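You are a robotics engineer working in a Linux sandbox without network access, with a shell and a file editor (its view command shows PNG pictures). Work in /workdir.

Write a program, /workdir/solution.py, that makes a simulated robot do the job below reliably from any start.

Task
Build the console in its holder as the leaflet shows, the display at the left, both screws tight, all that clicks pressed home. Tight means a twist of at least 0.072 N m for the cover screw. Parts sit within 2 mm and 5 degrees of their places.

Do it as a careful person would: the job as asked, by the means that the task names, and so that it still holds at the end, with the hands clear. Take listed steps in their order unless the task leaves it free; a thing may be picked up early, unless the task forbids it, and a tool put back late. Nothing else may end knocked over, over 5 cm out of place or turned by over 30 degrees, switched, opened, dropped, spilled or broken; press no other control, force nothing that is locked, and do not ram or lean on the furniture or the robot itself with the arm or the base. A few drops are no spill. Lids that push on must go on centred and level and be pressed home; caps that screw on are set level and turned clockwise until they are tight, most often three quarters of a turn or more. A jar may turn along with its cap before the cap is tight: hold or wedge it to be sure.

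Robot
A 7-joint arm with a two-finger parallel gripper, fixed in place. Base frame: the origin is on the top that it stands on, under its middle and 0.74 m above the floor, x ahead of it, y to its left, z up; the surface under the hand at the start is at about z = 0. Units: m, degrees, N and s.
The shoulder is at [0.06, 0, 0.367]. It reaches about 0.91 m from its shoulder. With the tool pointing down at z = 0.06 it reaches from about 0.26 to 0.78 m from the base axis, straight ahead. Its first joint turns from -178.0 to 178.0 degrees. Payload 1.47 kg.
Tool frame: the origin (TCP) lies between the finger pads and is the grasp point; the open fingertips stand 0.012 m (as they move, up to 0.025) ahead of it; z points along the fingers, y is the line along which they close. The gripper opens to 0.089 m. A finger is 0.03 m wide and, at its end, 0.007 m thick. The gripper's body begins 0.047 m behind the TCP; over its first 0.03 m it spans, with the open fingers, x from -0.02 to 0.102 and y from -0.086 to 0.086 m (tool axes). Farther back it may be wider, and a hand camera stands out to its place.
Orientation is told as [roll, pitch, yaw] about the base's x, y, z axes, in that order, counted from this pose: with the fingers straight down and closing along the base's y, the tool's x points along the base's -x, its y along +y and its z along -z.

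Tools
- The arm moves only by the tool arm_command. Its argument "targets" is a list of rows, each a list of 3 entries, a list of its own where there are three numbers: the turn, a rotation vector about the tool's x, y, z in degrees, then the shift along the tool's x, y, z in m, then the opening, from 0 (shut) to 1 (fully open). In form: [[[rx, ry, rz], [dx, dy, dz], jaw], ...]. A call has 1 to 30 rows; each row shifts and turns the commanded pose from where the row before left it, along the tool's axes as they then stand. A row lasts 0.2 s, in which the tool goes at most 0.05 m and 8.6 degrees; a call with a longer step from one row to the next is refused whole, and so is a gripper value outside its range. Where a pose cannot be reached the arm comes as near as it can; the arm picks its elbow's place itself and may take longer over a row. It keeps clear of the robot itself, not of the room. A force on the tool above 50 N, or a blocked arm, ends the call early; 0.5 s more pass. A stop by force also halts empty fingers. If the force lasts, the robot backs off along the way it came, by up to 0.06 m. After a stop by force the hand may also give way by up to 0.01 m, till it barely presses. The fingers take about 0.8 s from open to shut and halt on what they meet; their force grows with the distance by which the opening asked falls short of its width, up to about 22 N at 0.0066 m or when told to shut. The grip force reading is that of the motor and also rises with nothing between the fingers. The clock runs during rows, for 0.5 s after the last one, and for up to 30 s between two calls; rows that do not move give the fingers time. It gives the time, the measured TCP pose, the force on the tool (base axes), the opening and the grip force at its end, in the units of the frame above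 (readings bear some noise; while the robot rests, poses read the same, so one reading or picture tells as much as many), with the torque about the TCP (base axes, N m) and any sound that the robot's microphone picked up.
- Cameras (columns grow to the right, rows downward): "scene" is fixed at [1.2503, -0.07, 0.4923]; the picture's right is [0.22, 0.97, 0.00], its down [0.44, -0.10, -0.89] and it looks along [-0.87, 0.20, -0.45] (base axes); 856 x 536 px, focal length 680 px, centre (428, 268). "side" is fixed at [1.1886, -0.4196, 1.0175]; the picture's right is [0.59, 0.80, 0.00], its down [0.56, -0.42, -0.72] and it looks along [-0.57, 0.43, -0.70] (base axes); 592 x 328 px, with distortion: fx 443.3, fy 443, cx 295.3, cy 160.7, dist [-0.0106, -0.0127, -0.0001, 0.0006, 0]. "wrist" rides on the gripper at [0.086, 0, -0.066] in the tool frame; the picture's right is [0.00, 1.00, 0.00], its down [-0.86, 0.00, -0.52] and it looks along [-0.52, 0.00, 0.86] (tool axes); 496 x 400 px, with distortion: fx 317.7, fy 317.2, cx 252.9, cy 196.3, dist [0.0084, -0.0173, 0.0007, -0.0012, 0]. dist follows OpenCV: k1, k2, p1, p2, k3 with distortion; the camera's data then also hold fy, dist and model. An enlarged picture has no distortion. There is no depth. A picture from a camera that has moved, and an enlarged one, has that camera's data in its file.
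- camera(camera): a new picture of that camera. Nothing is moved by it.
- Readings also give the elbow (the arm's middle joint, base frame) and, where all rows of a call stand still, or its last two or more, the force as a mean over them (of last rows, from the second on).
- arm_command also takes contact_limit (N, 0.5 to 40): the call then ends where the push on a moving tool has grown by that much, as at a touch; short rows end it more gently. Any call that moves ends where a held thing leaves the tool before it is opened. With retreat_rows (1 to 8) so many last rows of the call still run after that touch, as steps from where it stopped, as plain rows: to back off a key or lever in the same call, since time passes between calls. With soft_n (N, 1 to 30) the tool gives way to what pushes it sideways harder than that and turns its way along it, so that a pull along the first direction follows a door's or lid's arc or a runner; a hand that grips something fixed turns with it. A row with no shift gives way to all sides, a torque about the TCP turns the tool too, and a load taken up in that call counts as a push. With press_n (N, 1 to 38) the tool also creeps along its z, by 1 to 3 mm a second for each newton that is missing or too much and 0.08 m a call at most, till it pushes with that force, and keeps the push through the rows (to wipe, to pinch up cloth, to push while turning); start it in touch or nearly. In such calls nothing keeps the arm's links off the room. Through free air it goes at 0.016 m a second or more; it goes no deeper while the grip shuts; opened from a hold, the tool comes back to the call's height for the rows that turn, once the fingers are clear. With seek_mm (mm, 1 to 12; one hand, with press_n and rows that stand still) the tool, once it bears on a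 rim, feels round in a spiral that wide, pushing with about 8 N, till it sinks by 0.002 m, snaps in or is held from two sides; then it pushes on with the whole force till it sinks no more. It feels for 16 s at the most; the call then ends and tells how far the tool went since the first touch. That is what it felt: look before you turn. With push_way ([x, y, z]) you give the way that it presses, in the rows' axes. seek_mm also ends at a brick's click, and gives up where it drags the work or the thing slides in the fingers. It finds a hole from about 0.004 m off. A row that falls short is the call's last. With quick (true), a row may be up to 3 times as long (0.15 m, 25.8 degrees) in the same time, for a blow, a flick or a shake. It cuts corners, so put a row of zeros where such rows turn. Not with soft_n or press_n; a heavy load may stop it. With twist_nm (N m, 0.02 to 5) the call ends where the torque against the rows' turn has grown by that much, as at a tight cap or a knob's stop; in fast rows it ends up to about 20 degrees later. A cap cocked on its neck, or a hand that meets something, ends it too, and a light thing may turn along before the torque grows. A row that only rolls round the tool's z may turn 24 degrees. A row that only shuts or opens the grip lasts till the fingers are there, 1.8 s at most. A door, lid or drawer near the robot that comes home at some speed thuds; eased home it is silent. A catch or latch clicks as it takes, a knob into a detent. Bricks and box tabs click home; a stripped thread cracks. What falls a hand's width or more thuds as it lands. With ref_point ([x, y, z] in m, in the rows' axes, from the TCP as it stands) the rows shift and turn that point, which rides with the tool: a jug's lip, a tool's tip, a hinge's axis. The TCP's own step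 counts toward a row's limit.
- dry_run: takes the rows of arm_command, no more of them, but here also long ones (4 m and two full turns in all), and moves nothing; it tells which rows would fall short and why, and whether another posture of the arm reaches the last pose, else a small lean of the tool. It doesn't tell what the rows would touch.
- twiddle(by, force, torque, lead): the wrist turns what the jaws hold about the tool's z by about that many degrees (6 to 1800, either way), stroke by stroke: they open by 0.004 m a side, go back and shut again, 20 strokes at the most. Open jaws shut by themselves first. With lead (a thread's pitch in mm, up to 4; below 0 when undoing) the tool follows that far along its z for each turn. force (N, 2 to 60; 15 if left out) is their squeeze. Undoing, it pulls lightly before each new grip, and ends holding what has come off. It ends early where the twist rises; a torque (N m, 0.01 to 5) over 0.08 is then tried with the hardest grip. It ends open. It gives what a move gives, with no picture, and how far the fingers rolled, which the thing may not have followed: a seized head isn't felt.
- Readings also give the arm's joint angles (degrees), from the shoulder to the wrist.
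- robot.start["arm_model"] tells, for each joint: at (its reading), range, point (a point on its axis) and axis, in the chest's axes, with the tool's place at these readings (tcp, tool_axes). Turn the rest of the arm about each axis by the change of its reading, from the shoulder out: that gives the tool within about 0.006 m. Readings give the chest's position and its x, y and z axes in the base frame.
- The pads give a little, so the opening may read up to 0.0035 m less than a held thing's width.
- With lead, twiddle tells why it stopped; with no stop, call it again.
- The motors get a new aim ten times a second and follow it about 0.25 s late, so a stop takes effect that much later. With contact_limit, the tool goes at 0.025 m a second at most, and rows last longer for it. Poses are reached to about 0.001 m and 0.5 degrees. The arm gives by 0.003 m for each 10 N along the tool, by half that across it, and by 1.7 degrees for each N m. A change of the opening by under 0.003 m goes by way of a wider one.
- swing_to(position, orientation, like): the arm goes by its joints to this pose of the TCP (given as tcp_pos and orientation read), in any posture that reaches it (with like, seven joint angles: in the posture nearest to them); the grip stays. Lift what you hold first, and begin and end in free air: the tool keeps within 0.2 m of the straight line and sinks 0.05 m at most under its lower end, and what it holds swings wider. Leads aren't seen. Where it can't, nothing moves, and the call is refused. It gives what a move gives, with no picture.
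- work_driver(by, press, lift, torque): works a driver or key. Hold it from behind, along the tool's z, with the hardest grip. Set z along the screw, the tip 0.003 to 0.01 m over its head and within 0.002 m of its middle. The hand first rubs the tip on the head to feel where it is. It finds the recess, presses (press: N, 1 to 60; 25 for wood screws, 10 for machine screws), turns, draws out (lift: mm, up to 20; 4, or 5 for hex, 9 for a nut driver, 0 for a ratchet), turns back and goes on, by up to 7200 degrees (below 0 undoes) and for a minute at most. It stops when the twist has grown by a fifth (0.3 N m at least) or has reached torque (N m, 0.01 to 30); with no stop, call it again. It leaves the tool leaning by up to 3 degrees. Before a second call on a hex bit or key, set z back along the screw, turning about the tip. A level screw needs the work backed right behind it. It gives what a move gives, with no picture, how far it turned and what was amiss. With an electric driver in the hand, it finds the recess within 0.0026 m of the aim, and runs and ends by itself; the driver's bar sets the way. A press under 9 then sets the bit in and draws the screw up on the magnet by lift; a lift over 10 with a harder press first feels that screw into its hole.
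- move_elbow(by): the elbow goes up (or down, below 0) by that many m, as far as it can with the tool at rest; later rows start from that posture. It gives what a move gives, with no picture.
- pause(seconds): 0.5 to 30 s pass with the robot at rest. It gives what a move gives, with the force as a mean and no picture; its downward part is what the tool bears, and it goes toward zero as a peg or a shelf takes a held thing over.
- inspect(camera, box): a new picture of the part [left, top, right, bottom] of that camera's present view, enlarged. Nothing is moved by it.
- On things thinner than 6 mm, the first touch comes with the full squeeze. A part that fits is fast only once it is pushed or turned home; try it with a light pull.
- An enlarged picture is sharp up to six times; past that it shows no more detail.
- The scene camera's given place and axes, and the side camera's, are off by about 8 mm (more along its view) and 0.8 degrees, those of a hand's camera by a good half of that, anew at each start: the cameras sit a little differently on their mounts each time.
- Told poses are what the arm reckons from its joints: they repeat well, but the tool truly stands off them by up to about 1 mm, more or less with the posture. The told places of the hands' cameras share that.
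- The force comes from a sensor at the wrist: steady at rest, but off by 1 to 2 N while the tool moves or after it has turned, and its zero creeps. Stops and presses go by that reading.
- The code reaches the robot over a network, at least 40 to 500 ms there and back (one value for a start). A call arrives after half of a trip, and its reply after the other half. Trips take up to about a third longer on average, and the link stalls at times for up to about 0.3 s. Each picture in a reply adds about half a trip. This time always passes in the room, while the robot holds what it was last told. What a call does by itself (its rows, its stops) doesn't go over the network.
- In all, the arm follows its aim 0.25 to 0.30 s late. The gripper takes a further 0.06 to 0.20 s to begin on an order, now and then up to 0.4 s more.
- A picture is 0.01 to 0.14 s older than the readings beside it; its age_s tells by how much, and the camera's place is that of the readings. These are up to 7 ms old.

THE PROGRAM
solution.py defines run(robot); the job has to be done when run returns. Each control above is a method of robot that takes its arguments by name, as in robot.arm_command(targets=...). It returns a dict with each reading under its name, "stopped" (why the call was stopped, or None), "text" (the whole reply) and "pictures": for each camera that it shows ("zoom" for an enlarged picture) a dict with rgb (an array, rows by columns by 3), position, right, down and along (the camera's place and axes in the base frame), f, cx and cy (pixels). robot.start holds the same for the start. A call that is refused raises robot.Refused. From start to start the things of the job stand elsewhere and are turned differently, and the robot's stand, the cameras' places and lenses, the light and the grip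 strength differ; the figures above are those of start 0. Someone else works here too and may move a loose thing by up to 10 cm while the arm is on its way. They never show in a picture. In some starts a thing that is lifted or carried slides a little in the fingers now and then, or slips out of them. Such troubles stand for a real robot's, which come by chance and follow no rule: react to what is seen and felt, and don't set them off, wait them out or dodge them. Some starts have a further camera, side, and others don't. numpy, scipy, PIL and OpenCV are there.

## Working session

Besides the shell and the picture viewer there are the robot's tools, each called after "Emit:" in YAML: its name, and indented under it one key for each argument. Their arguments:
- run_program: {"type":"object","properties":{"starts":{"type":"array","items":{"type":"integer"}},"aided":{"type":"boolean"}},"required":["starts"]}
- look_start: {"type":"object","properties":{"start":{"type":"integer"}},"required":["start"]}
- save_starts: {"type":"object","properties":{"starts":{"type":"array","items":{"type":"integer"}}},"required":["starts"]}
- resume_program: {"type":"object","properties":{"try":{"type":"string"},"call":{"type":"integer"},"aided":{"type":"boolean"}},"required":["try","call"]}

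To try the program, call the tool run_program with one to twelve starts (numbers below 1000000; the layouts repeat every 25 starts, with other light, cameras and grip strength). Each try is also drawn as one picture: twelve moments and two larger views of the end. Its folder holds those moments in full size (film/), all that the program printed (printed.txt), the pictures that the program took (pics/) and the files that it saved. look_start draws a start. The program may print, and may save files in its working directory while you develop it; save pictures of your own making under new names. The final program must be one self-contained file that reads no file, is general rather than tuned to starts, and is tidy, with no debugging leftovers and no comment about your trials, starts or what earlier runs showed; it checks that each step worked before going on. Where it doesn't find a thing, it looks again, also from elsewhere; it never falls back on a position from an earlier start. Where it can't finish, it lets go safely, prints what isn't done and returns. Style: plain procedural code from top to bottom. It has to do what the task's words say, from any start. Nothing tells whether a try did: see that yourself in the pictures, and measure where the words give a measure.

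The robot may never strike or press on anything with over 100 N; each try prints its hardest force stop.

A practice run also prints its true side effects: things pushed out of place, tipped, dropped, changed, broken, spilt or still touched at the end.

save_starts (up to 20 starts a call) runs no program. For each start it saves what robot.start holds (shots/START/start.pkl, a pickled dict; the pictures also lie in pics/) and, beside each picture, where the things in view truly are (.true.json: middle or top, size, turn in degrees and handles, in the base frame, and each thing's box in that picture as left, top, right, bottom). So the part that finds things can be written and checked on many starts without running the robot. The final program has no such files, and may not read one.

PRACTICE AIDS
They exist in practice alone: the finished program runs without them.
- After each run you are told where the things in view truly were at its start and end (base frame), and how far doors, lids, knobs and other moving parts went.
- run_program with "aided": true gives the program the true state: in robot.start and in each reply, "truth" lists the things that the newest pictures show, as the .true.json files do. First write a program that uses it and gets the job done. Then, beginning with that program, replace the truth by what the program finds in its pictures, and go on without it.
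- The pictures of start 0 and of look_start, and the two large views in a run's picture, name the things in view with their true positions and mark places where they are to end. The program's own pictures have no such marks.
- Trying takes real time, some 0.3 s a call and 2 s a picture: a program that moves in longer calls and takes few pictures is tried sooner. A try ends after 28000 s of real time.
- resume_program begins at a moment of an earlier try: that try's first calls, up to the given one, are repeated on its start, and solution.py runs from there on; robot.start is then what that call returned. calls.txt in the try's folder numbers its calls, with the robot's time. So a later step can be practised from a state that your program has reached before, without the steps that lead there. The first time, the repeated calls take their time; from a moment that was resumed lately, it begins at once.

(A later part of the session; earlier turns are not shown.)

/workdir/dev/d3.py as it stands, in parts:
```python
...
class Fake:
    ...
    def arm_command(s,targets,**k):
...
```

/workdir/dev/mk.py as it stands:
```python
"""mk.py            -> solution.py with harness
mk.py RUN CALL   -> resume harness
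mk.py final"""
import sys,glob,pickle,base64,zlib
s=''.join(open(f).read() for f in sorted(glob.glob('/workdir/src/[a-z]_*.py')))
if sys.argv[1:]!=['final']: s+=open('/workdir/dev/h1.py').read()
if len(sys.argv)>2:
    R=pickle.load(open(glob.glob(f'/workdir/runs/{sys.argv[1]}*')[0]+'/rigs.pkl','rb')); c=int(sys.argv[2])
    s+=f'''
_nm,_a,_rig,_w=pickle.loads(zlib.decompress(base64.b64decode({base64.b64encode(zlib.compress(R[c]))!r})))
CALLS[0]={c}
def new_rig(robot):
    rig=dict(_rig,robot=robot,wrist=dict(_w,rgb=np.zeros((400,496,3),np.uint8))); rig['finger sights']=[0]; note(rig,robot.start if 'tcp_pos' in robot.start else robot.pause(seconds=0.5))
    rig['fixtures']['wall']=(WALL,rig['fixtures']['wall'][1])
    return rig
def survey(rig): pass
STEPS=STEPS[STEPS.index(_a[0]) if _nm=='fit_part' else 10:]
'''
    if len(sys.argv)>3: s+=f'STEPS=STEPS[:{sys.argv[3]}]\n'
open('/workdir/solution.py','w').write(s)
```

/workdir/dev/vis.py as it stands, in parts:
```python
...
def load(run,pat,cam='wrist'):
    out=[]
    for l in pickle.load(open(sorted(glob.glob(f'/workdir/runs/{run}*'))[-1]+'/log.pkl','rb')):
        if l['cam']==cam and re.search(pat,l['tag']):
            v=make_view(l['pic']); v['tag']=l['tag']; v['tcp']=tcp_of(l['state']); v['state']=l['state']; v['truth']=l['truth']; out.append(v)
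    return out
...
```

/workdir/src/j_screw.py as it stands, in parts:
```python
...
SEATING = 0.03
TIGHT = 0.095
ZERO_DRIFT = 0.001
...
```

```bash
cd /workdir && grep -l "crack" runs/*/trace.txt runs/*/printed.txt 2>/dev/null | head; grep -h "stroke ->" runs/0*/trace.txt | awk '{print $5}' | grep -E '^[0-9.]+$' | sort -g | tail -8; grep -B14 "stroke -> 0.22" runs/041_start124/trace.txt | cut -c1-140;  grep -B8 "stroke -> 0.18" runs/041_start114/trace.txt | cut -c1-140; grep -B8 "stroke -> 0.11" runs/041_start115/trace.txt | cut -c1-140
```

```text
0.16
0.17
0.17
0.18
0.18
0.18
0.19
0.22
 576  768.2       drive  left screw -81.0 18.0 -> 0.01 F[-0.9  1.2  6.3] w31.7 z211.4
 577  770.1       drive  left screw -99.0 18.0 -> 0 F[-1.  -0.2  6.9] w31.7 z211.4
 578  772.0       drive  left screw -117.0 18.0 -> -0.01 F[0.2 1.1 6.1] w31.7 z211.3
 581  779.4     stroke -> 0
 582  780.4     measure_driver  1.5 -> True [ -0.6  -0.2 175.1]
 585  780.4     refine cover [117] 0.58 [0.17, 0.07, -0.0, -0.0, 0.0, 0.0]
 585  780.4     refine cover [117] 0.62 [0.19, 0.05, 0.0, -0.0, 0.0, 0.0]
 586  782.6     stroke  left screw 18.0
 588  786.3       drive  left screw 135.0 18.0 -> 0 F[-0.2 -0.3  5.6] w31.7 z211.3
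 589  788.2       drive  left screw 117.0 18.0 -> 0.01 F[-0.1 -0.2  5.4] w31.7 z211.3
 590  790.2       drive  left screw 99.0 18.0 -> 0.02 F[-0.7  1.1  5.3] w31.7 z211.3
 591  792.1       drive  left screw 81.0 18.0 -> 0.07 F[0.2 0.2 5.3] w31.7 z211.3
 592  794.0       drive  left screw 63.0 6 -> 0.07 F[-0.2  0.1  4.6] w31.7 z211.2
 593  795.7       drive  left screw 57.0 18.0 -> 0.25 F[-0.2  1.1  5.6] w31.7 z211.2
 597  804.0     stroke -> 0.22
 531  760.7     refine cover [108] 0.68 [0.32, -0.34, 0.0, -0.0, -0.0, 0.03]
 531  760.7     refine cover [108] 0.75 [-0.05, -0.01, 0.0, -0.0, -0.0, 0.03]
 532  763.0     stroke  left screw 18.0
 534  766.6       drive  left screw 135.0 18.0 -> 0.01 F[-0.5 -0.7  7.1] w31.7 z210.8
 535  768.6       drive  left screw 117.0 18.0 -> 0.04 F[-0.5 -0.8  7.1] w31.7 z210.8
 536  770.5       drive  left screw 99.0 18.0 -> 0.13 F[-0.2 -0.3  7.3] w31.7 z210.8
 537  772.4       drive  left screw 81.0 6 -> 0.12 F[-0.7  0.1  7.7] w31.7 z210.8
 538  774.2       drive  left screw 75.0 6 -> 0.21 F[-0.4 -0.7  7.1] w31.7 z210.8
 542  782.4     stroke -> 0.18
 491  729.6     stroke -> -0.01
 492  730.6     measure_driver  1.5 -> True [ -2.4  -0.3 175.4]
 495  730.6     refine cover [103] 0.66 [0.01, 0.32, 0.0, -0.0, -0.0, 0.01]
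 495  730.6     refine cover [103] 0.69 [-0.36, 0.33, 0.0, -0.0, -0.0, 0.02]
 496  733.2     stroke  left screw 18.0
 498  737.2       drive  left screw 135.0 18.0 -> 0.01 F[-0.9  1.3  6.1] w31.6 z211.1
 499  739.2       drive  left screw 117.0 18.0 -> 0.03 F[-1.1  1.   6.3] w31.6 z211.0
 500  741.2       drive  left screw 99.0 18.0 -> 0.14 F[-0.8  0.8  6.4] w31.6 z211.3
 504  749.6     stroke -> 0.11
```

```bash
cd /workdir && python dev/mk.py; cat >> solution.py <<'EOF'
STEPS[:]=["shell", "cover","left screw","tightening the screws"]
TIGHT=0.9
_dr=drive; HI=[0]
def drive(rig,*a):
    r=_dr(rig,*a); HI[0]+= (r>0.12 or HI[0]>0)
    if HI[0]>16: raise RuntimeError('test over')
    return r
EOF
```

```text
(no output)
```

Emit:
run_program:
  starts: [6]

```text
start 6: the program ran to its end; ended at 481 s after 336 calls; force stops 0; side effects: none; picture: runs/043_start6/film.png
truly, at the start (base frame, m): console shell middle [0.496, 0.113, 0.013], turned -49.0 degrees; display board middle [0.374, 0.086, 0.008], turned -148.0 degrees; key board middle [0.316, -0.144, 0.017], turned 52.0 degrees; console cover middle [0.664, -0.171, 0.013], turned -46.0 degrees; green button middle [0.52, -0.01, 0.011], turned 104.0 degrees; yellow button middle [0.625, -0.366, 0.011], turned 89.0 degrees; red button middle [0.641, -0.008, 0.011], turned 169.0 degrees; cover screw middle [0.591, -0.393, 0.009], turned -158.0 degrees; cover screw middle [0.465, -0.388, 0.009], turned -86.0 degrees; beeper middle [0.333, 0.194, 0.008], turned 140.0 degrees; display window middle [0.199, 0.029, 0.005], turned 5.0 degrees; speed knob middle [0.606, -0.271, 0.008], turned -59.0 degrees; safety tag middle [0.382, -0.184, 0.012], turned -33.0 degrees
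truly, at the end (base frame, m): console shell middle [0.477, -0.123, 0.024], turned -45.0 degrees; display board middle [0.374, 0.086, 0.008], turned -148.0 degrees; key board middle [0.316, -0.144, 0.017], turned 52.0 degrees; console cover middle [0.477, -0.124, 0.033], turned -45.0 degrees; green button middle [0.52, -0.01, 0.011], turned 104.0 degrees; yellow button middle [0.625, -0.366, 0.011], turned 89.0 degrees; red button middle [0.641, -0.008, 0.011], turned 169.0 degrees; cover screw middle [0.591, -0.393, 0.009], turned -158.0 degrees; beeper middle [0.333, 0.194, 0.008], turned 140.0 degrees; display window middle [0.199, 0.029, 0.005], turned 5.0 degrees; speed knob middle [0.606, -0.271, 0.008], turned -59.0 degrees; safety tag middle [0.382, -0.184, 0.012], turned -33.0 degrees; cross screwdriver middle [0.375, -0.362, 0.015], turned 54.0 degrees
Stopped because test over. Not done: tightening the screws.
calls 336 time 481 cpu 35 odd 0
```

```bash
cd /workdir && grep -E "drive  |stroke|heard" runs/043_start6/trace.txt | tail -32 | cut -c1-140
```

```text
 286  395.2       drive  left screw 63.0 18.0 -> 0.01 F[0.6 0.4 7.2] w31.6 z211.2
 287  397.0       drive  left screw 45.0 18.0 -> 0 F[0.7 1.  7.5] w31.6 z211.2
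 288  398.9       drive  left screw 27.0 18.0 -> 0 F[0.5 1.  7.2] w31.6 z211.1
 289  400.8       drive  left screw 9 18.0 -> 0.01 F[-0.2  0.3  7.4] w31.6 z211.1
 290  402.7       drive  left screw -9 18.0 -> 0 F[0.3 0.4 5.5] w31.6 z211.1
 291  404.6       drive  left screw -27.0 18.0 -> 0 F[0.  1.4 6.2] w31.6 z211.0
 292  406.5       drive  left screw -45.0 18.0 -> 0.01 F[0.3 1.3 6.2] w31.6 z211.0
 293  408.4       drive  left screw -63.0 18.0 -> 0.01 F[0.3 1.  5.8] w31.6 z210.9
 294  410.3       drive  left screw -81.0 18.0 -> 0 F[0.6 0.7 5.6] w31.6 z210.9
 295  412.1       drive  left screw -99.0 18.0 -> 0.01 F[0.6 1.  5.7] w31.6 z210.9
 296  414.0       drive  left screw -117.0 18.0 -> -0.01 F[1.2 0.7 5.7] w31.6 z210.8
 299  421.4     stroke -> 0
 304  424.3     stroke  left screw 18.0
 306  427.7       drive  left screw 135.0 18.0 -> 0.01 F[0.5 0.6 4.9] w31.6 z210.9
 307  429.6       drive  left screw 117.0 18.0 -> 0.05 F[-0.3  1.4  7.7] w31.6 z210.8
 308  431.5       drive  left screw 99.0 18.0 -> 0.15 F[-0.2  0.5  7.4] w31.6 z210.8
 309  433.4       drive  left screw 81.0 6 -> 0.17 F[-0.8  0.5  7.8] w31.6 z210.8
 310  435.1       drive  left screw 75.0 6 -> 0.2 F[-0.5  0.4  7.9] w31.6 z210.8
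 311  436.7       drive  left screw 69.0 6 -> 0.25 F[-0.1  1.1  7.5] w31.6 z210.8
 312  438.4       drive  left screw 63.0 6 -> 0.31 F[-1.2  1.5  8.6] w31.6 z210.8
 313  440.1       drive  left screw 57.0 6 -> 0.34 F[-0.6  0.4  7.9] w31.6 z210.8
 314  441.8       drive  left screw 51.0 6 -> 0.38 F[-0.9  1.   8.3] w31.6 z210.8
 315  443.4       drive  left screw 45.0 6 -> 0.42 F[-1.2  0.5  7.9] w31.6 z210.8
 316  445.1       drive  left screw 39.0 6 -> 0.47 F[-0.1  1.4  7.8] w31.6 z210.7
 317  446.8       drive  left screw 33.0 6 -> 0.5 F[-1.3  1.3  8.2] w31.6 z210.7
 318  448.4       drive  left screw 27.0 6 -> 0.55 F[-1.1  0.9  8.2] w31.6 z210.7
 319  450.1       drive  left screw 21.0 6 -> 0.59 F[0.  1.3 7.6] w31.6 z210.7
 320  451.8       drive  left screw 15.0 6 -> 0.63 F[-0.9  1.1  8.1] w31.6 z210.8
 321  453.5       drive  left screw 9 6 -> 0.67 F[-0.4  1.5  7.4] w31.6 z210.7
 322  455.2       drive  left screw 3 6 -> 0.72 F[-1.   1.2  8. ] w31.6 z210.7
 323  456.9       drive  left screw -3 6 -> 0.73 F[-1.4  0.8  7.7] w32.0 z210.7
 324  458.6       drive  left screw -9 6 -> 0.79 F[-1.   0.9  8. ] w32.0 z210.7
```

```bash
cd /workdir && sed -i 's/^TIGHT = 0.095/TIGHT = 0.115/' src/j_screw.py && python dev/mk.py; df -h /workdir | tail -1
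```

```text
/dev/vda        252G  7.7G   74G  10% /
```

Emit:
run_program:
  starts: [100,104,105,117,120,122,107,108]

```text
start 100: the program ran to its end; ended at 1136 s after 852 calls; force stops 0; side effects: none; picture: runs/044_start100/film.png
truly, at the start (base frame, m): console shell middle [0.235, 0.291, 0.013], turned -93.0 degrees; display board middle [0.158, 0.011, 0.008], turned 71.0 degrees; key board middle [0.357, -0.05, 0.017], turned 45.0 degrees; console cover middle [0.538, 0.21, 0.013], turned -4.0 degrees; green button middle [0.707, 0.077, 0.011], turned -99.0 degrees; yellow button middle [0.581, -0.098, 0.011], turned 97.0 degrees; red button middle [0.588, 0.297, 0.011], turned 78.0 degrees; cover screw middle [0.798, 0.135, 0.017], turned 0.0 degrees; cover screw middle [0.72, 0.155, 0.009], turned -165.0 degrees; beeper middle [0.442, 0.045, 0.008], turned -129.0 degrees; display window middle [0.066, 0.275, 0.005], turned -83.0 degrees; speed knob middle [0.763, 0.081, 0.008], turned 44.0 degrees; safety tag middle [0.583, 0.006, 0.012], turned 49.0 degrees; cross screwdriver middle [0.754, 0.289, 0.015], turned 178.0 degrees
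truly, at the end (base frame, m): console shell middle [0.47, 0.1, 0.021], turned 0.0 degrees; display board middle [0.402, 0.1, 0.023], turned 0.0 degrees; key board middle [0.505, 0.099, 0.032], turned 0.0 degrees; console cover middle [0.47, 0.1, 0.029], turned 0.0 degrees; green button middle [0.469, 0.1, 0.033], turned -99.0 degrees; yellow button middle [0.49, 0.1, 0.033], turned 112.0 degrees; red button middle [0.511, 0.099, 0.033], turned 48.0 degrees; cover screw middle [0.594, 0.1, 0.032], turned -34.0 degrees; cover screw middle [0.346, 0.1, 0.032], turned 161.0 degrees; beeper middle [0.573, 0.1, 0.019], turned 140.0 degrees; display window middle [0.402, 0.101, 0.039], turned 180.0 degrees; speed knob middle [0.537, 0.099, 0.046], turned 44.0 degrees; safety tag middle [0.571, 0.099, 0.049], turned 0.0 degrees; cross screwdriver middle [0.754, 0.289, 0.015], turned 178.0 degrees; console leaflet middle [0.516, 0.465, 0.133], turned -2.0 degrees
The console is built.
calls 852 time 1136 cpu 86 odd 2

start 104: the program ran to its end; ended at 1233 s after 796 calls; force stops 0; side effects: none; picture: runs/044_start104/film.png
truly, at the start (base frame, m): console shell middle [0.467, -0.379, 0.013], turned 128.0 degrees; display board middle [0.605, -0.015, 0.008], turned 110.0 degrees; key board middle [0.8, -0.288, 0.017], turned 102.0 degrees; console cover middle [0.263, -0.05, 0.013], turned 131.0 degrees; green button middle [0.394, 0.078, 0.011], turned -153.0 degrees; yellow button middle [0.407, -0.179, 0.011], turned 17.0 degrees; red button middle [0.312, 0.124, 0.011], turned 56.0 degrees; cover screw middle [0.299, 0.09, 0.009], turned 173.0 degrees; cover screw middle [0.341, 0.18, 0.009], turned 145.0 degrees; beeper middle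 [0.669, -0.447, 0.008], turned 24.0 degrees; display window middle [0.607, -0.316, 0.005], turned -171.0 degrees; speed knob middle [0.49, 0.038, 0.008], turned -144.0 degrees; safety tag middle [0.519, 0.145, 0.012], turned 132.0 degrees; console leaflet middle [0.192, -0.346, 0.133], turned 133.0 degrees; cross screwdriver middle [0.191, -0.135, 0.015], turned -40.0 degrees
truly, at the end (base frame, m): console shell middle [0.445, -0.092, 0.021], turned 135.0 degrees; display board middle [0.492, -0.14, 0.023], turned 135.0 degrees; key board middle [0.419, -0.066, 0.032], turned 135.0 degrees; console cover middle [0.444, -0.092, 0.029], turned 135.0 degrees; green button middle [0.444, -0.092, 0.033], turned 147.0 degrees; yellow button middle [0.429, -0.077, 0.033], turned 2.0 degrees; red button middle [0.414, -0.062, 0.033], turned -34.0 degrees; cover screw middle [0.533, -0.179, 0.032], turned 97.0 degrees; cover screw middle [0.357, -0.004, 0.032], turned 56.0 degrees; display window middle [0.493, -0.14, 0.039], turned 135.0 degrees; speed knob middle [0.396, -0.044, 0.046], turned 171.0 degrees; safety tag middle [0.373, -0.02, 0.049], turned 135.0 degrees; cross screwdriver middle [0.192, -0.135, 0.015], turned -40.0 degrees; console leaflet middle [0.192, -0.346, 0.133], turned 133.0 degrees
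The console is built.
calls 796 time 1233 cpu 58 odd 1

start 105: the program ran to its end; ended at 1039 s after 791 calls; force stops 0; side effects: none; picture: runs/044_start105/film.png
truly, at the start (base frame, m): console shell middle [0.634, -0.317, 0.013], turned -175.0 degrees; display board middle [0.766, -0.015, 0.008], turned -109.0 degrees; key board middle [0.767, -0.133, 0.017], turned 176.0 degrees; console cover middle [0.275, -0.248, 0.013], turned 180.0 degrees; green button middle [0.53, -0.253, 0.011], turned 8.0 degrees; yellow button middle [0.412, -0.305, 0.011], turned 96.0 degrees; red button middle [0.568, -0.244, 0.011], turned 162.0 degrees; cover screw middle [0.224, -0.146, 0.009], turned -51.0 degrees; cover screw middle [0.334, -0.085, 0.009], turned 168.0 degrees; beeper middle [0.561, 0.001, 0.008], turned 82.0 degrees; display window middle [0.873, -0.058, 0.005], turned 82.0 degrees; speed knob middle [0.397, -0.004, 0.008], turned 120.0 degrees; safety tag middle [0.448, -0.249, 0.012], turned 139.0 degrees; console leaflet middle [0.482, -0.52, 0.133], turned -179.0 degrees; cross screwdriver middle [0.246, -0.359, 0.015], turned -12.0 degrees
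truly, at the end (base frame, m): console shell middle [0.48, -0.15, 0.021], turned 180.0 degrees; display board middle [0.547, -0.15, 0.023], turned -180.0 degrees; key board middle [0.444, -0.15, 0.032], turned -180.0 degrees; console cover middle [0.479, -0.15, 0.029], turned 180.0 degrees; green button middle [0.48, -0.15, 0.033], turned 8.0 degrees; yellow button middle [0.459, -0.15, 0.033], turned -174.0 degrees; red button middle [0.438, -0.15, 0.033], turned -168.0 degrees; cover screw middle [0.604, -0.15, 0.032], turned -42.0 degrees; cover screw middle [0.356, -0.15, 0.032], turned 144.0 degrees; beeper middle [0.377, -0.15, 0.019], turned 82.0 degrees; display window middle [0.547, -0.15, 0.039], turned 0.0 degrees; speed knob middle [0.412, -0.15, 0.046], turned 120.0 degrees; safety tag middle [0.378, -0.15, 0.049], turned -180.0 degrees; cross screwdriver middle [0.246, -0.358, 0.015], turned -13.0 degrees; console leaflet middle [0.482, -0.52, 0.133], turned -179.0 degrees
The console is built.
calls 791 time 1039 cpu 57 odd 0

start 117: the program ran to its end; ended at 1148 s after 820 calls; force stops 0; side effects: none; picture: runs/044_start117/film.png
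truly, at the start (base frame, m): console shell middle [0.641, -0.315, 0.013], turned 168.0 degrees; display board middle [0.502, 0.06, 0.008], turned -123.0 degrees; key board middle [0.494, -0.069, 0.017], turned 4.0 degrees; console cover middle [0.183, -0.273, 0.013], turned 180.0 degrees; green button middle [0.277, -0.06, 0.011], turned 99.0 degrees; yellow button middle [0.151, -0.204, 0.011], turned 11.0 degrees; red button middle [0.347, -0.068, 0.011], turned 90.0 degrees; cover screw middle [0.205, -0.207, 0.009], turned 180.0 degrees; beeper middle [0.595, -0.177, 0.008], turned 69.0 degrees; display window middle [0.844, -0.113, 0.005], turned 124.0 degrees; speed knob middle [0.17, -0.142, 0.008], turned -87.0 degrees; safety tag middle [0.402, -0.338, 0.012], turned 122.0 degrees; console leaflet middle [0.407, -0.509, 0.133], turned 180.0 degrees
truly, at the end (base frame, m): console shell middle [0.375, -0.151, 0.024], turned -180.0 degrees; display board middle [0.443, -0.15, 0.025], turned -180.0 degrees; key board middle [0.338, -0.151, 0.035], turned -179.0 degrees; console cover middle [0.375, -0.15, 0.033], turned -180.0 degrees; green button middle [0.374, -0.15, 0.036], turned 115.0 degrees; yellow button middle [0.353, -0.15, 0.037], turned 72.0 degrees; red button middle [0.332, -0.151, 0.037], turned 106.0 degrees; cover screw middle [0.251, -0.151, 0.038], turned 163.0 degrees; beeper middle [0.272, -0.151, 0.025], turned 83.0 degrees; display window middle [0.443, -0.15, 0.041], turned 180.0 degrees; speed knob middle [0.307, -0.151, 0.051], turned -43.0 degrees; safety tag middle [0.275, -0.15, 0.054], turned 180.0 degrees; cross screwdriver middle [0.106, -0.346, 0.015], turned -4.0 degrees; console leaflet middle [0.407, -0.509, 0.133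], turned 180.0 degrees
The console is built.
calls 820 time 1148 cpu 64 odd 2

start 120: the program ran to its end; ended at 1158 s after 860 calls; force stops 0; side effects: none; picture: runs/044_start120/film.png
truly, at the start (base frame, m): console shell middle [0.618, -0.245, 0.013], turned -160.0 degrees; display board middle [0.708, 0.07, 0.008], turned -101.0 degrees; key board middle [0.493, 0.005, 0.017], turned -6.0 degrees; console cover middle [0.258, -0.218, 0.013], turned -178.0 degrees; green button middle [0.363, -0.026, 0.011], turned -8.0 degrees; yellow button middle [0.302, 0.094, 0.011], turned 138.0 degrees; red button middle [0.405, -0.286, 0.011], turned 152.0 degrees; cover screw middle [0.195, -0.111, 0.009], turned -11.0 degrees; beeper middle [0.787, -0.065, 0.008], turned 5.0 degrees; display window middle [0.722, -0.047, 0.005], turned -8.0 degrees; speed knob middle [0.28, 0.144, 0.008], turned -133.0 degrees; safety tag middle [0.259, -0.059, 0.012], turned 148.0 degrees; console leaflet middle [0.417, -0.451, 0.133], turned 175.0 degrees; cross screwdriver middle [0.24, -0.295, 0.015], turned 0.0 degrees
truly, at the end (base frame, m): console shell middle [0.479, -0.1, 0.021], turned 180.0 degrees; display board middle [0.547, -0.099, 0.023], turned -180.0 degrees; key board middle [0.443, -0.099, 0.032], turned -180.0 degrees; console cover middle [0.48, -0.099, 0.029], turned 180.0 degrees; green button middle [0.479, -0.099, 0.033], turned -8.0 degrees; yellow button middle [0.458, -0.099, 0.033], turned 123.0 degrees; red button middle [0.437, -0.099, 0.033], turned -163.0 degrees; cover screw middle [0.355, -0.099, 0.032], turned -171.0 degrees; cover screw middle [0.603, -0.1, 0.032], turned -109.0 degrees; beeper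 middle [0.376, -0.099, 0.019], turned 6.0 degrees; display window middle [0.548, -0.099, 0.039], turned 0.0 degrees; speed knob middle [0.411, -0.099, 0.046], turned -163.0 degrees; safety tag middle [0.379, -0.099, 0.049], turned 180.0 degrees; cross screwdriver middle [0.24, -0.295, 0.015], turned -1.0 degrees; console leaflet middle [0.417, -0.451, 0.133], turned 175.0 degrees
The console is built.
calls 860 time 1158 cpu 66 odd 2

start 122: the program ran to its end; ended at 1087 s after 833 calls; force stops 0; side effects: none; picture: runs/044_start122/film.png
truly, at the start (base frame, m): console shell middle [0.636, -0.262, 0.013], turned 169.0 degrees; display board middle [0.53, 0.047, 0.008], turned 81.0 degrees; key board middle [0.746, -0.134, 0.017], turned 103.0 degrees; console cover middle [0.294, -0.216, 0.013], turned 179.0 degrees; green button middle [0.385, 0.028, 0.011], turned 169.0 degrees; yellow button middle [0.458, 0.023, 0.011], turned -99.0 degrees; red button middle [0.45, -0.036, 0.011], turned 169.0 degrees; cover screw middle [0.298, -0.065, 0.009], turned 103.0 degrees; cover screw middle [0.359, -0.016, 0.009], turned 120.0 degrees; beeper middle [0.826, -0.222, 0.008], turned -37.0 degrees; display window middle [0.811, -0.312, 0.005], turned -95.0 degrees; speed knob middle [0.465, -0.243, 0.008], turned -5.0 degrees; safety tag middle [0.265, 0.142, 0.012], turned -132.0 degrees
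truly, at the end (base frame, m): console shell middle [0.48, -0.1, 0.021], turned -180.0 degrees; display board middle [0.547, -0.1, 0.023], turned -180.0 degrees; key board middle [0.443, -0.1, 0.032], turned 180.0 degrees; console cover middle [0.48, -0.1, 0.029], turned 180.0 degrees; green button middle [0.479, -0.1, 0.033], turned 169.0 degrees; yellow button middle [0.458, -0.1, 0.033], turned -99.0 degrees; red button middle [0.437, -0.1, 0.033], turned -101.0 degrees; cover screw middle [0.604, -0.1, 0.032], turned 89.0 degrees; cover screw middle [0.356, -0.1, 0.032], turned 105.0 degrees; beeper middle [0.377, -0.1, 0.019], turned -22.0 degrees; display window middle [0.548, -0.1, 0.039], turned 0.0 degrees; speed knob middle [0.411, -0.1, 0.046], turned 24.0 degrees; safety tag middle [0.379, -0.1, 0.049], turned 180.0 degrees; cross screwdriver middle [0.239, -0.296, 0.015], turned -2.0 degrees; console leaflet middle [0.456, -0.429, 0.133], turned -179.0 degrees
The console is built.
calls 833 time 1086 cpu 66 odd 6

start 107: the program ran to its end; ended at 1322 s after 824 calls; force stops 0; side effects: none; picture: runs/044_start107/film.png
truly, at the start (base frame, m): console shell middle [0.172, 0.367, 0.013], turned 168.0 degrees; display board middle [0.265, 0.037, 0.008], turned -119.0 degrees; key board middle [0.426, 0.099, 0.017], turned 22.0 degrees; console cover middle [0.7, 0.327, 0.013], turned 2.0 degrees; green button middle [0.545, 0.119, 0.011], turned 30.0 degrees; yellow button middle [0.657, 0.234, 0.011], turned -129.0 degrees; red button middle [0.445, 0.349, 0.011], turned -124.0 degrees; cover screw middle [0.732, 0.195, 0.009], turned 58.0 degrees; cover screw middle [0.666, 0.186, 0.009], turned -115.0 degrees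; beeper middle [0.26, 0.116, 0.008], turned 78.0 degrees; display window middle [0.138, 0.248, 0.005], turned -137.0 degrees; speed knob middle [0.671, 0.116, 0.008], turned -22.0 degrees; safety tag middle [0.772, 0.198, 0.012], turned -158.0 degrees
truly, at the end (base frame, m): console shell middle [0.469, 0.2, 0.021], turned 0.0 degrees; display board middle [0.402, 0.2, 0.023], turned 0.0 degrees; key board middle [0.505, 0.2, 0.032], turned 0.0 degrees; console cover middle [0.469, 0.2, 0.029], turned 0.0 degrees; green button middle [0.469, 0.2, 0.033], turned 15.0 degrees; yellow button middle [0.49, 0.2, 0.033], turned -129.0 degrees; red button middle [0.511, 0.2, 0.033], turned -169.0 degrees; cover screw middle [0.593, 0.2, 0.032], turned -84.0 degrees; beeper middle [0.572, 0.2, 0.019], turned 28.0 degrees; display window middle [0.401, 0.2, 0.039], turned -180.0 degrees; speed knob middle [0.537, 0.2, 0.046], turned -36.0 degrees; safety tag middle [0.57, 0.2, 0.049], turned -180.0 degrees; cross screwdriver middle [0.716, 0.409, 0.015], turned 178.0 degrees; console leaflet middle [0.399, 0.553, 0.133], turned 4.0 degrees
The console is built.
calls 824 time 1322 cpu 60 odd 1

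start 108: the program ran to its end; ended at 1070 s after 798 calls; force stops 0; side effects: none; picture: runs/044_start108/film.png
truly, at the start (base frame, m): console shell middle [0.683, 0.171, 0.013], turned 48.0 degrees; display board middle [0.596, 0.264, 0.008], turned -58.0 degrees; key board middle [0.589, 0.429, 0.017], turned -94.0 degrees; console cover middle [0.411, -0.107, 0.013], turned 41.0 degrees; green button middle [0.261, 0.035, 0.011], turned -87.0 degrees; yellow button middle [0.197, -0.055, 0.011], turned -148.0 degrees; red button middle [0.549, 0.066, 0.011], turned 143.0 degrees; cover screw middle [0.223, -0.078, 0.009], turned 94.0 degrees; beeper middle [0.685, 0.3, 0.008], turned 130.0 degrees; display window middle [0.405, 0.338, 0.005], turned 58.0 degrees; speed knob middle [0.414, 0.242, 0.008], turned 4.0 degrees; safety tag middle [0.459, 0.217, 0.012], turned 58.0 degrees
truly, at the end (base frame, m): console shell middle [0.446, 0.093, 0.021], turned -135.0 degrees; display board middle [0.494, 0.14, 0.023], turned -135.0 degrees; key board middle [0.42, 0.067, 0.032], turned -135.0 degrees; console cover middle [0.446, 0.092, 0.029], turned -135.0 degrees; green button middle [0.446, 0.092, 0.033], turned -52.0 degrees; yellow button middle [0.431, 0.078, 0.033], turned -88.0 degrees; red button middle [0.416, 0.063, 0.033], turned 173.0 degrees; cover screw middle [0.358, 0.005, 0.032], turned -62.0 degrees; cover screw middle [0.533, 0.18, 0.032], turned 126.0 degrees; beeper middle [0.373, 0.02, 0.019], turned 145.0 degrees; display window middle [0.494, 0.14, 0.039], turned 45.0 degrees; speed knob middle [0.397, 0.044, 0.046], turned 19.0 degrees; safety tag middle [0.374, 0.021, 0.049], turned 45.0 degrees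; cross screwdriver middle [0.424, -0.208, 0.015], turned 46.0 degrees; console leaflet middle [0.678, -0.145, 0.133], turned -135.0 degrees
The console is built.
calls 798 time 1070 cpu 61 odd 0
```

```bash
cd /workdir && grep '!' runs/044_start117/trace.txt | cut -c1-170; awk '/tighten  right/{f=1} f' runs/044_start117/trace.txt | grep -v "drive  .*180.0\|drive  .* 90.0" | cut -c1-150 | grep -v "18.0 -> -\?0\(\.01\)\? F" | head -90
```

```text
  45   30.9   !travel failed -45 [-18.6, 26.7, -0.2, 127.1, 0.6, 26.2, -19.5] <510.3 -152.5 85.6 y0.2 t0.2>
 387  475.6         !REFUSED swing_to it found no way there; nothing moved
 537  727.1   tighten  right screw
 537  727.1     travel  <256.2 -151.8 230.9 y97.2 t0.0> -> True
 540  731.0     measure_driver  1.5 -> True [ -1.   -0.8 175.1]
 543  731.0     refine cover [113] 0.23 [0.45, -0.06, 0.0, 0.0, -0.0, -0.0]
 543  731.0     refine cover [113] 0.88 [-0.16, 0.11, 0.0, 0.0, 0.0, -0.01]
 544  733.0     stroke  right screw 180.0
 550  749.2     stroke -> 0.01
 551  750.1     measure_driver  1.5 -> True [ -0.4  -0.7 175.2]
 554  750.1     refine cover [116] 0.92 [0.14, 0.18, 0.0, 0.0, 0.0, -0.07]
 555  752.2     stroke  right screw 180.0
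 561  768.8     stroke -> 0.01
 562  769.7     measure_driver  1.5 -> True [ -0.8  -0.8 175.1]
 565  769.7     refine cover [119] 0.72 [-0.31, 0.19, 0.0, 0.0, 0.0, -0.02]
 565  769.7     refine cover [119] 0.73 [0.01, -0.16, 0.0, 0.0, 0.0, -0.01]
 566  771.7     stroke  right screw 180.0
 572  788.2     stroke -> 0
 573  789.2     measure_driver  1.5 -> True [ -0.6  -0.8 175. ]
 576  789.2     refine cover [122] 0.74 [-0.21, 0.49, 0.0, 0.0, 0.0, -0.02]
 576  789.2     refine cover [122] 0.75 [0.12, -0.18, 0.0, 0.0, 0.0, -0.02]
 577  791.3     stroke  right screw 180.0
 583  808.0     stroke -> 0
 584  808.9     measure_driver  1.5 -> True [ -0.5  -0.8 175. ]
 587  808.9     refine cover [125] 0.90 [0.09, -0.33, 0.0, 0.0, 0.0, -0.02]
 588  810.9     stroke  right screw 180.0
 594  827.5     stroke -> 0
 595  828.5     measure_driver  1.5 -> True [ -0.6  -0.8 175.3]
 598  828.5     refine cover [128] 0.87 [0.29, 0.15, 0.0, 0.0, 0.0, -0.03]
 599  830.5     stroke  right screw 180.0
 605  847.2     stroke -> 0
 606  848.1     measure_driver  1.5 -> True [ -0.4  -0.8 174.9]
 609  848.1     refine cover [131] 0.88 [0.07, 0.04, 0.0, 0.0, 0.0, -0.01]
 610  850.2     stroke  right screw 18.0
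 623  873.9       drive  right screw -63.0 18.0 -> 0.02 F[0.7 0.4 7. ] w31.7 z211.8
 624  875.7       drive  right screw -81.0 18.0 -> 0.03 F[1.1 0.5 6.6] w31.7 z211.8
 625  877.6       drive  right screw -99.0 18.0 -> 0.05 F[0.7 0.2 4.5] w31.7 z211.6
 626  879.4       drive  right screw -117.0 18.0 -> 0.05 F[ 1.1 -0.2  4.9] w31.7 z211.5
 629  886.4     stroke -> 0.01
 630  887.3     measure_driver  1.5 -> True [ -0.6  -0.8 175. ]
 633  887.3     refine cover [134] 0.71 [-0.14, 0.64, 0.0, -0.0, 0.0, -0.0]
 633  887.3     refine cover [134] 0.71 [0.18, -0.02, 0.0, -0.0, 0.0, -0.0]
 634  889.4     stroke  right screw 18.0
 641  902.5       drive  right screw 45.0 18.0 -> -0.02 F[-1.3  0.2  6.9] w31.7 z211.4
 644  908.0       drive  right screw -9 18.0 -> -0.02 F[-0.5  1.1  7.1] w31.7 z211.5
 647  913.6       drive  right screw -63.0 18.0 -> 0.02 F[0.4 0.5 4.3] w31.7 z211.2
 648  915.5       drive  right screw -81.0 18.0 -> 0.02 F[1.1 1.  4. ] w31.7 z211.2
 649  917.3       drive  right screw -99.0 18.0 -> 0.04 F[0.9 1.  4.2] w31.7 z211.1
 650  919.1       drive  right screw -117.0 18.0 -> 0.03 F[1.6 0.7 4.2] w31.7 z211.1
 653  926.1     stroke -> -0.01
 654  927.0     measure_driver  1.5 -> True [ -0.4  -0.9 174.7]
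 657  927.0     refine cover [137] 0.86 [0.1, -0.19, 0.0, 0.0, 0.0, 0.01]
 658  929.1     stroke  right screw 18.0
 660  932.4       drive  right screw 135.0 18.0 -> 0.08 F[ 1.  -0.3  5. ] w31.7 z211.2
 661  934.3       drive  right screw 117.0 6 -> 0.12 F[1.3 0.4 5.4] w31.7 z211.1
 662  936.0       drive  right screw 111.0 6 -> 0.15 F[1.1 0.6 5. ] w31.7 z211.1
 666  943.9     stroke -> 0.15
 666  943.9   tighten -> True
 666  943.9   lay_driver_down  <108.0 -347.4 0.0 y-4.7 t0.0>
 666  943.9     tip_driver  58.0 23.0 <108.0 -347.4 0.0 y-4.7 t0.0>
 666  943.9       tipping_site  58.0 (-0.137 23.0) <108.0 -347.4 0.0 y-4.7 t0.0> -> <196.3 -306.0 0.0 y24.0 t58.0>
 666  943.9       travel  <61.1 -366.2 117.9 y24.0 t58.0> -> True
 670  950.1       measure_driver  3 -> True [ -0.4  -0.9 174.7]
 675  958.9     tip_driver -> True
 675  958.9     release  <104.3 -346.7 0.0 y24.0 t0.0> 14 -> None F[ 0.2 -0.3 -0.1] w46.0
 677  962.8   lay_driver_down -> None
 677  962.8   put_driver_back  <108.0 -347.4 0.0 y-4.7 t0.0>
 677  962.8     fetch  driver ((<-52.0 -0.0 33.4 y-0.0 t0.0> 32 0) (<-52.0 0.0 33.4 y180.0 t0.0> 32 0) (<22.0 -0.0 27.5 y-0.0 t0.0> 6 0) (<-45.8 -0.0 
 677  962.8       take  driver <104.3 -346.7 0.0 y24.0 t0.0> <-52.0 0.0 33.4 y180.0 t0.0> 32
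 679  965.6         approach  driver <104.3 -346.7 0.0 y24.0 t0.0> <-52.0 0.0 33.4 y180.0 t0.0>
 679  965.6           travel  <111.7 -343.4 103.4 y-156.0 t0.0> <56.8 -367.8 33.4 y-156.0 t0.0> -> True
 684  974.0           close_fit driver <104.3 -346.7 0.0 y24.0 t0.0> ()[140] -> (<99.7 -347.8 -0.6 y22.5 t0.0> 0.869)
 686  976.0           close_fit driver <99.7 -347.8 -0.6 y22.5 t0.0> ( )[140, 141] -> (<99.4 -348.1 0.1 y22.5 t0.0> 0.845)
 686  976.0         approach -> <99.4 -348.1 0.1 y22.5 t0.0>
 690  981.1         refine driver [142] 0.74 [-0.2, 0.19, -0.0, -0.0, -0.05, -0.17]
 690  981.1       take -> True F[-0.6  0.1 -0.3] w33.7
 690  981.1     fetch -> None
 690  981.1     set_down  <108.0 -347.4 0.0 y-4.7 t0.0>
 690  981.1       travel  <56.9 -343.6 51.4 y175.7 t0.1> -> True
 694  985.3       check_grip  
 694  985.3         refine driver [143] 0.74 [0.07, 0.09, 0.14, 0.0, -0.16, 0.09]
 694  985.3         refine driver [143] 0.77 [1.4, 0.02, -0.3, 0.0, -0.57, -0.01]
 694  985.3       check_grip -> None [-51.4   0.1  33.2  -0.4 179.8   0.2]
 694  985.3       lower  <56.9 -343.6 33.4 y175.6 t0.2> -> None F[-0.3  1.1  2.4] w33.7
 701  993.5       release  <108.0 -347.4 0.0 y-4.7 t0.0> -> None F[-0.2  0.  -0.3] w42.9
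 703  996.5     set_down -> True
 703  996.5   put_driver_back -> None
 703  996.5 tighten_screws -> None
 703  996.5 fit_part  window
 703  996.5   fetch  window ((<-0.0 0.0 29.4 y180.0 t0.0> 34 0.00354) (<0.0 -0.0 29.4 y-0.0 t0.0> 34 1.46))
 703  996.5     relocate  window ((<-0.0 0.0 29.4 y180.0 t0.0> 34 0.00354) (<0.0 -0.0 29.4 y-0.0 t0.0> 34 1.46))
 703  996.5       plan_move  window  -> ((<845.1 -111.8 0.0 y124.3 t0.0> <0.0 10.2 25.5 y-90.0 t48.0> 71.5) <530.0 0.0 0.0 y132.4 t0.0>)
```

```bash
cd /workdir && awk '/fit_part  window/{f=1} f' runs/044_start117/trace.txt | grep -E "refine cover|push|offer|heard|fit_part" | cut -c1-150; sed -n 662,672p runs/044_start117/calls.txt; grep -B1 -A0 "stroke -> 0.[12]" runs/044_start117/trace.txt | cut -c1-150; python - <<'EOF'
import pickle
L=pickle.load(open('/workdir/runs/044_start117/log.pkl','rb'))
print([(i,l['tag']) for i,l in enumerate(L) if i>134])
EOF
```

```text
 703  996.5 fit_part  window
 744 1055.5     offer  window (0 0)
 745 1055.5       refine cover [151] 0.72 [0.99, -0.86, -0.0, -0.0, 0.0, 0.03]
 745 1055.5       refine cover [151] 0.87 [-0.0, -0.14, 0.0, -0.0, -0.0, -0.03]
 746 1056.8       push  <446.6 -149.6 57.4 y0.1 t0.2> 12
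 747 1059.0         heard: snap
 752 1064.5       push -> (64.3 True) F[ 0.   0.2 -0.9] w34.1
 752 1064.5     offer -> (1.87 True)
 754 1067.4 fit_part -> None
 754 1067.4 fit_part  knob
 787 1109.5     offer  knob (0 0)
 788 1109.5       refine cover [159] 0.46 [0.04, 0.89, -0.0, 0.0, -0.0, 0.01]
 788 1109.5       refine cover [159] 0.57 [0.01, 0.15, -0.0, -0.0, -0.0, 0.04]
 789 1110.8       push  <307.3 -151.1 62.9 y-0.1 t0.3> 12
 790 1112.7         heard: snap
 794 1117.1       push -> (73.2 True) F[ 0.3 -0.9  0.4] w24.0
 794 1117.1     offer -> (5.34 True)
 796 1119.8 fit_part -> None
 796 1119.8 fit_part  safety tag
 809 1135.8     offer  safety tag (0 0)
 810 1135.8       refine cover [163] 0.42 [0.16, 0.45, -0.0, -0.0, -0.0, 0.05]
 810 1135.8       refine cover [163] 0.45 [0.31, 0.07, -0.0, 0.0, -0.0, 0.05]
 811 1137.1       push  <275.3 -151.1 67.5 y0.1 t0.5> 12
 814 1141.1         heard: snap
 818 1145.5       push -> (77.2 True) F[0.8 0.4 0.8] w5.9
 818 1145.5     offer -> (4.68 True)
 820 1148.2 fit_part -> None
662 937.6 s arm_command
663 938.7 s arm_command
664 940.4 s arm_command
665 943.9 s arm_command
666 945.6 s arm_command
667 947.2 s swing_to
668 948.9 s swing_to
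669 950.1 s arm_command
670 950.3 s inspect
671 950.6 s inspect
672 952.5 s arm_command
 533  719.3       drive  left screw 57.0 6 -> 0.19 F[ 0.  -0.2  5.9] w31.7 z211.3
 537  727.1     stroke -> 0.2
--
 662  936.0       drive  right screw 111.0 6 -> 0.15 F[1.1 0.6 5. ] w31.7 z211.1
 666  943.9     stroke -> 0.15
[(135, 'tighten/measure_d:655'), (136, 'tighten/measure_d:656'), (137, 'tighten_s/tighten:657'), (138, 'tip_drive/measure_d:671'), (139, 'tip_drive/measure_d:672'), (140, 'take/approach:684'), (141, 'take/approach:686'), (142, 'fetch/take:690'), (143, 'put_drive/set_down:694'), (144, 'take/approach:710'), (145, 'take/approach:712'), (146, 'relocate/take:716'), (147, 'relocate/set_down:722'), (148, 'take/approach:735'), (149, 'take/approach:737'), (150, 'fetch/take:741'), (151, 'put_in/offer:745'), (152, 'take/approach:758'), (153, 'take/approach:760'), (154, 'relocate/take:764'), (155, 'relocate/set_down:768'), (156, 'take/approach:778'), (157, 'take/approach:780'), (158, 'fetch/take:784'), (159, 'put_in/offer:788'), (160, 'take/approach:800'), (161, 'take/approach:802'), (162, 'fetch/take:806'), (163, 'put_in/offer:810')]
```

```bash
cd /workdir && cat > solution.py <<'EOF'
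import numpy as np
def run(robot):
    def show(r,t): print(t,r['tcp_pos'],r['orientation'],r['force'],r['wrist_torque'])
    show(robot.start,'start')
    robot.inspect(camera='wrist',box=[150,100,350,260])
    robot.camera(camera='scene')
    for i in range(3):
        r=robot.arm_command(targets=[[[0,0,0],[0,0,-0.004],0],[[0,0,0],[0,0,0],0]]); show(r,'up')
    robot.inspect(camera='wrist',box=[150,100,350,260])
EOF
sed -n 95,135p src/e_arm.py
```

```text
        seed = np.array([bearing, length(wrist[:2]) / 10 - 10, 0, 190 - length(wrist[:2]) / 7, forearm, bend, 0])
        seed[6] = yaw_of(inverse(arm_at(rig, seed)[2]) @ goal)
        angles = posture(rig, goal, seed)
        if angles is not None and strain(angles) < 2.2 + tilt_of(goal @ DOWN) / 14 and all(np.abs(angles - other).max() > 20 for other in found):
            found.append(angles)
        if found and strain(found[-1]) < 0.8:
            break
    return sorted(found, key=strain)


def strain(angles):
    return (angles[2] / 60) ** 2 + (angles[4] / 120) ** 2 + (min(0, angles[5]) / 40) ** 2 + (angles[6] / 150) ** 4


def give(rig):
    """How far the arm yields to each newton that pushes the tool upward: a shift and a turn, in base axes."""
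    points, axes, tool = arm_at(rig, rig["reply"]["joint angles"])
    levers = np.cross(axes, tool[:3, 3] - points)
    return levers[:, 2] / JOINT_STIFFNESS @ np.c_[levers, np.degrees(axes)] + [0, 0, WRIST_GIVE, 0, 0, 0]


def bearing_down(rig, pose, load):
    """The pose to ask for so that the yielding arm stands at this one while it pushes down with the load."""
    lead = -give(rig) * (load - np.array([2, 2, 0, 2, 2, 2]))
    return shift(*pose[:3, 3]) @ from_six(lead) @ shift(*-pose[:3, 3]) @ pose


def force(rig):
    return np.array(rig["reply"].get("mean force") or rig["reply"]["force"])


def heard(rig, sound):
    return any(line.startswith("heard") and sound in line for line in rig["reply"]["text"].splitlines())


def touch(rig, goal, limit=3.0, step=3.0):
    """Goes on to the goal slowly, and stops where the tool meets something."""
    way = (goal - rig["aim"])[:3, 3] / length((goal - rig["aim"])[:3, 3])
    move(rig, [goal], step=step, settle=0, contact_limit=limit)
    rig["aim"] = shift(*way * (way @ (rig["aim"] - goal)[:3, 3])) @ goal
```

Emit:
resume_program:
  try: "044_start117"
  call: 664

```text
start 117: the program ran to its end; ended at 943 s after 6 calls; force stops 0; side effects: cs driver is still touched; picture: runs/045_start117/film.png
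truly, at the start (base frame, m): console shell middle [0.641, -0.315, 0.013], turned 168.0 degrees; display board middle [0.502, 0.06, 0.008], turned -123.0 degrees; key board middle [0.494, -0.069, 0.017], turned 4.0 degrees; console cover middle [0.183, -0.273, 0.013], turned 180.0 degrees; green button middle [0.277, -0.06, 0.011], turned 99.0 degrees; yellow button middle [0.151, -0.204, 0.011], turned 11.0 degrees; red button middle [0.347, -0.068, 0.011], turned 90.0 degrees; cover screw middle [0.205, -0.207, 0.009], turned 180.0 degrees; beeper middle [0.595, -0.177, 0.008], turned 69.0 degrees; display window middle [0.844, -0.113, 0.005], turned 124.0 degrees; speed knob middle [0.17, -0.142, 0.008], turned -87.0 degrees; safety tag middle [0.402, -0.338, 0.012], turned 122.0 degrees; console leaflet middle [0.407, -0.509, 0.133], turned 180.0 degrees
truly, at the end (base frame, m): console shell middle [0.377, -0.15, 0.024], turned 180.0 degrees; display board middle [0.445, -0.15, 0.025], turned 180.0 degrees; key board middle [0.341, -0.15, 0.035], turned 180.0 degrees; console cover middle [0.378, -0.15, 0.032], turned 180.0 degrees; green button middle [0.377, -0.15, 0.036], turned 114.0 degrees; yellow button middle [0.356, -0.15, 0.037], turned 71.0 degrees; red button middle [0.335, -0.15, 0.037], turned 105.0 degrees; cover screw middle [0.254, -0.149, 0.038], turned 163.0 degrees; beeper middle [0.274, -0.15, 0.025], turned 83.0 degrees; display window middle [0.844, -0.113, 0.005], turned 124.0 degrees; speed knob middle [0.17, -0.142, 0.008], turned -87.0 degrees; safety tag middle [0.402, -0.338, 0.012], turned 122.0 degrees; cross screwdriver middle [0.255, -0.149, 0.16], turned 67.0 degrees; console leaflet middle [0.407, -0.509, 0.133], turned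 180.0 degrees
start [0.2552, -0.1507, 0.2184] [0.0, 0.0, -111.7] [-0.3, 0.1, -0.7] [0.01, -0.03, -0.02]
up [0.2554, -0.1516, 0.2224] [0.0, 0.0, -111.8] [0.5, 0.1, -0.9] [-0.01, 0.07, -0.02]
up [0.2554, -0.1514, 0.2264] [0.0, -0.1, -111.7] [0.2, -0.1, -0.9] [0.04, 0.03, -0.02]
up [0.2549, -0.1512, 0.2302] [0.0, 0.0, -111.7] [0.2, 0.4, -0.9] [-0.06, 0.02, -0.01]
```

```bash
cd /workdir && cat > solution.py <<'EOF'
import numpy as np
def run(robot):
    def show(r,t): print(t,r['tcp_pos'],r['orientation'],r['force'],r['wrist_torque'])
    show(robot.start,'start')
    for i in range(22):
        r=robot.arm_command(targets=[[[0,0,-1.0],[0,0,0],0],[[0,0,0],[0,0,0],0]]); show(r,i+1)
        if r['wrist_torque'][2]<-0.07: break
EOF
```

```text
(no output)
```

Emit:
resume_program:
  try: "044_start117"
  call: 662

```text
start 117: the program ran to its end; ended at 949 s after 12 calls; force stops 0; side effects: cs driver is still touched; picture: runs/046_start117/film.png
truly, at the start (base frame, m): console shell middle [0.641, -0.315, 0.013], turned 168.0 degrees; display board middle [0.502, 0.06, 0.008], turned -123.0 degrees; key board middle [0.494, -0.069, 0.017], turned 4.0 degrees; console cover middle [0.183, -0.273, 0.013], turned 180.0 degrees; green button middle [0.277, -0.06, 0.011], turned 99.0 degrees; yellow button middle [0.151, -0.204, 0.011], turned 11.0 degrees; red button middle [0.347, -0.068, 0.011], turned 90.0 degrees; cover screw middle [0.205, -0.207, 0.009], turned 180.0 degrees; beeper middle [0.595, -0.177, 0.008], turned 69.0 degrees; display window middle [0.844, -0.113, 0.005], turned 124.0 degrees; speed knob middle [0.17, -0.142, 0.008], turned -87.0 degrees; safety tag middle [0.402, -0.338, 0.012], turned 122.0 degrees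; console leaflet middle [0.407, -0.509, 0.133], turned 180.0 degrees
truly, at the end (base frame, m): console shell middle [0.379, -0.151, 0.021], turned 180.0 degrees; display board middle [0.447, -0.15, 0.023], turned 180.0 degrees; key board middle [0.343, -0.15, 0.031], turned -180.0 degrees; console cover middle [0.379, -0.15, 0.029], turned 180.0 degrees; green button middle [0.379, -0.15, 0.033], turned 114.0 degrees; yellow button middle [0.358, -0.15, 0.033], turned 71.0 degrees; red button middle [0.337, -0.15, 0.033], turned 105.0 degrees; cover screw middle [0.255, -0.15, 0.032], turned 163.0 degrees; beeper middle [0.276, -0.15, 0.019], turned 83.0 degrees; display window middle [0.844, -0.113, 0.005], turned 124.0 degrees; speed knob middle [0.17, -0.142, 0.008], turned -87.0 degrees; safety tag middle [0.402, -0.338, 0.012], turned 122.0 degrees; cross screwdriver middle [0.256, -0.15, 0.14], turned 76.0 degrees; console leaflet middle [0.407, -0.509, 0.133], turned 180.0 degrees
start [0.2555, -0.1514, 0.2109] [0.2, 0.1, -112.5] [0.5, -1.1, 4.9] [-0.08, -0.04, 0.16]
1 [0.2555, -0.1514, 0.2109] [0.2, 0.1, -112.1] [1.4, -0.2, 4.8] [-0.03, -0.19, 0.01]
2 [0.2555, -0.1514, 0.2109] [0.2, 0.1, -111.0] [1.7, -0.2, 4.6] [-0.02, -0.16, -0.03]
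3 [0.2555, -0.1513, 0.2109] [0.1, 0.0, -110.1] [1.5, -0.4, 4.7] [0.0, -0.18, -0.02]
4 [0.2555, -0.1522, 0.211] [0.1, 0.2, -108.7] [0.1, -0.2, 5.8] [-0.01, -0.05, -0.03]
5 [0.2561, -0.1512, 0.2111] [0.0, -0.1, -107.8] [0.7, 0.1, 5.5] [0.06, 0.0, -0.03]
6 [0.2557, -0.1513, 0.2111] [0.1, -0.1, -106.8] [0.5, -0.5, 5.5] [-0.14, -0.04, -0.03]
7 [0.2557, -0.1521, 0.211] [0.1, 0.2, -105.9] [0.8, -0.1, 5.8] [-0.03, 0.06, -0.04]
8 [0.2561, -0.1512, 0.211] [0.0, -0.2, -104.9] [1.1, 0.5, 6.1] [0.02, 0.07, -0.03]
9 [0.2559, -0.1519, 0.211] [0.0, 0.1, -104.1] [0.5, -0.2, 6.1] [0.0, 0.0, -0.02]
10 [0.2561, -0.1517, 0.211] [0.0, 0.0, -102.8] [0.9, -0.1, 5.0] [-0.01, -0.08, -0.03]
11 [0.2553, -0.1513, 0.211] [0.3, 0.0, -101.9] [0.3, 0.0, 5.9] [0.05, 0.03, -0.04]
12 [0.2555, -0.1518, 0.211] [0.1, 0.1, -101.1] [1.5, 0.3, 5.3] [0.1, -0.12, -0.1]
```

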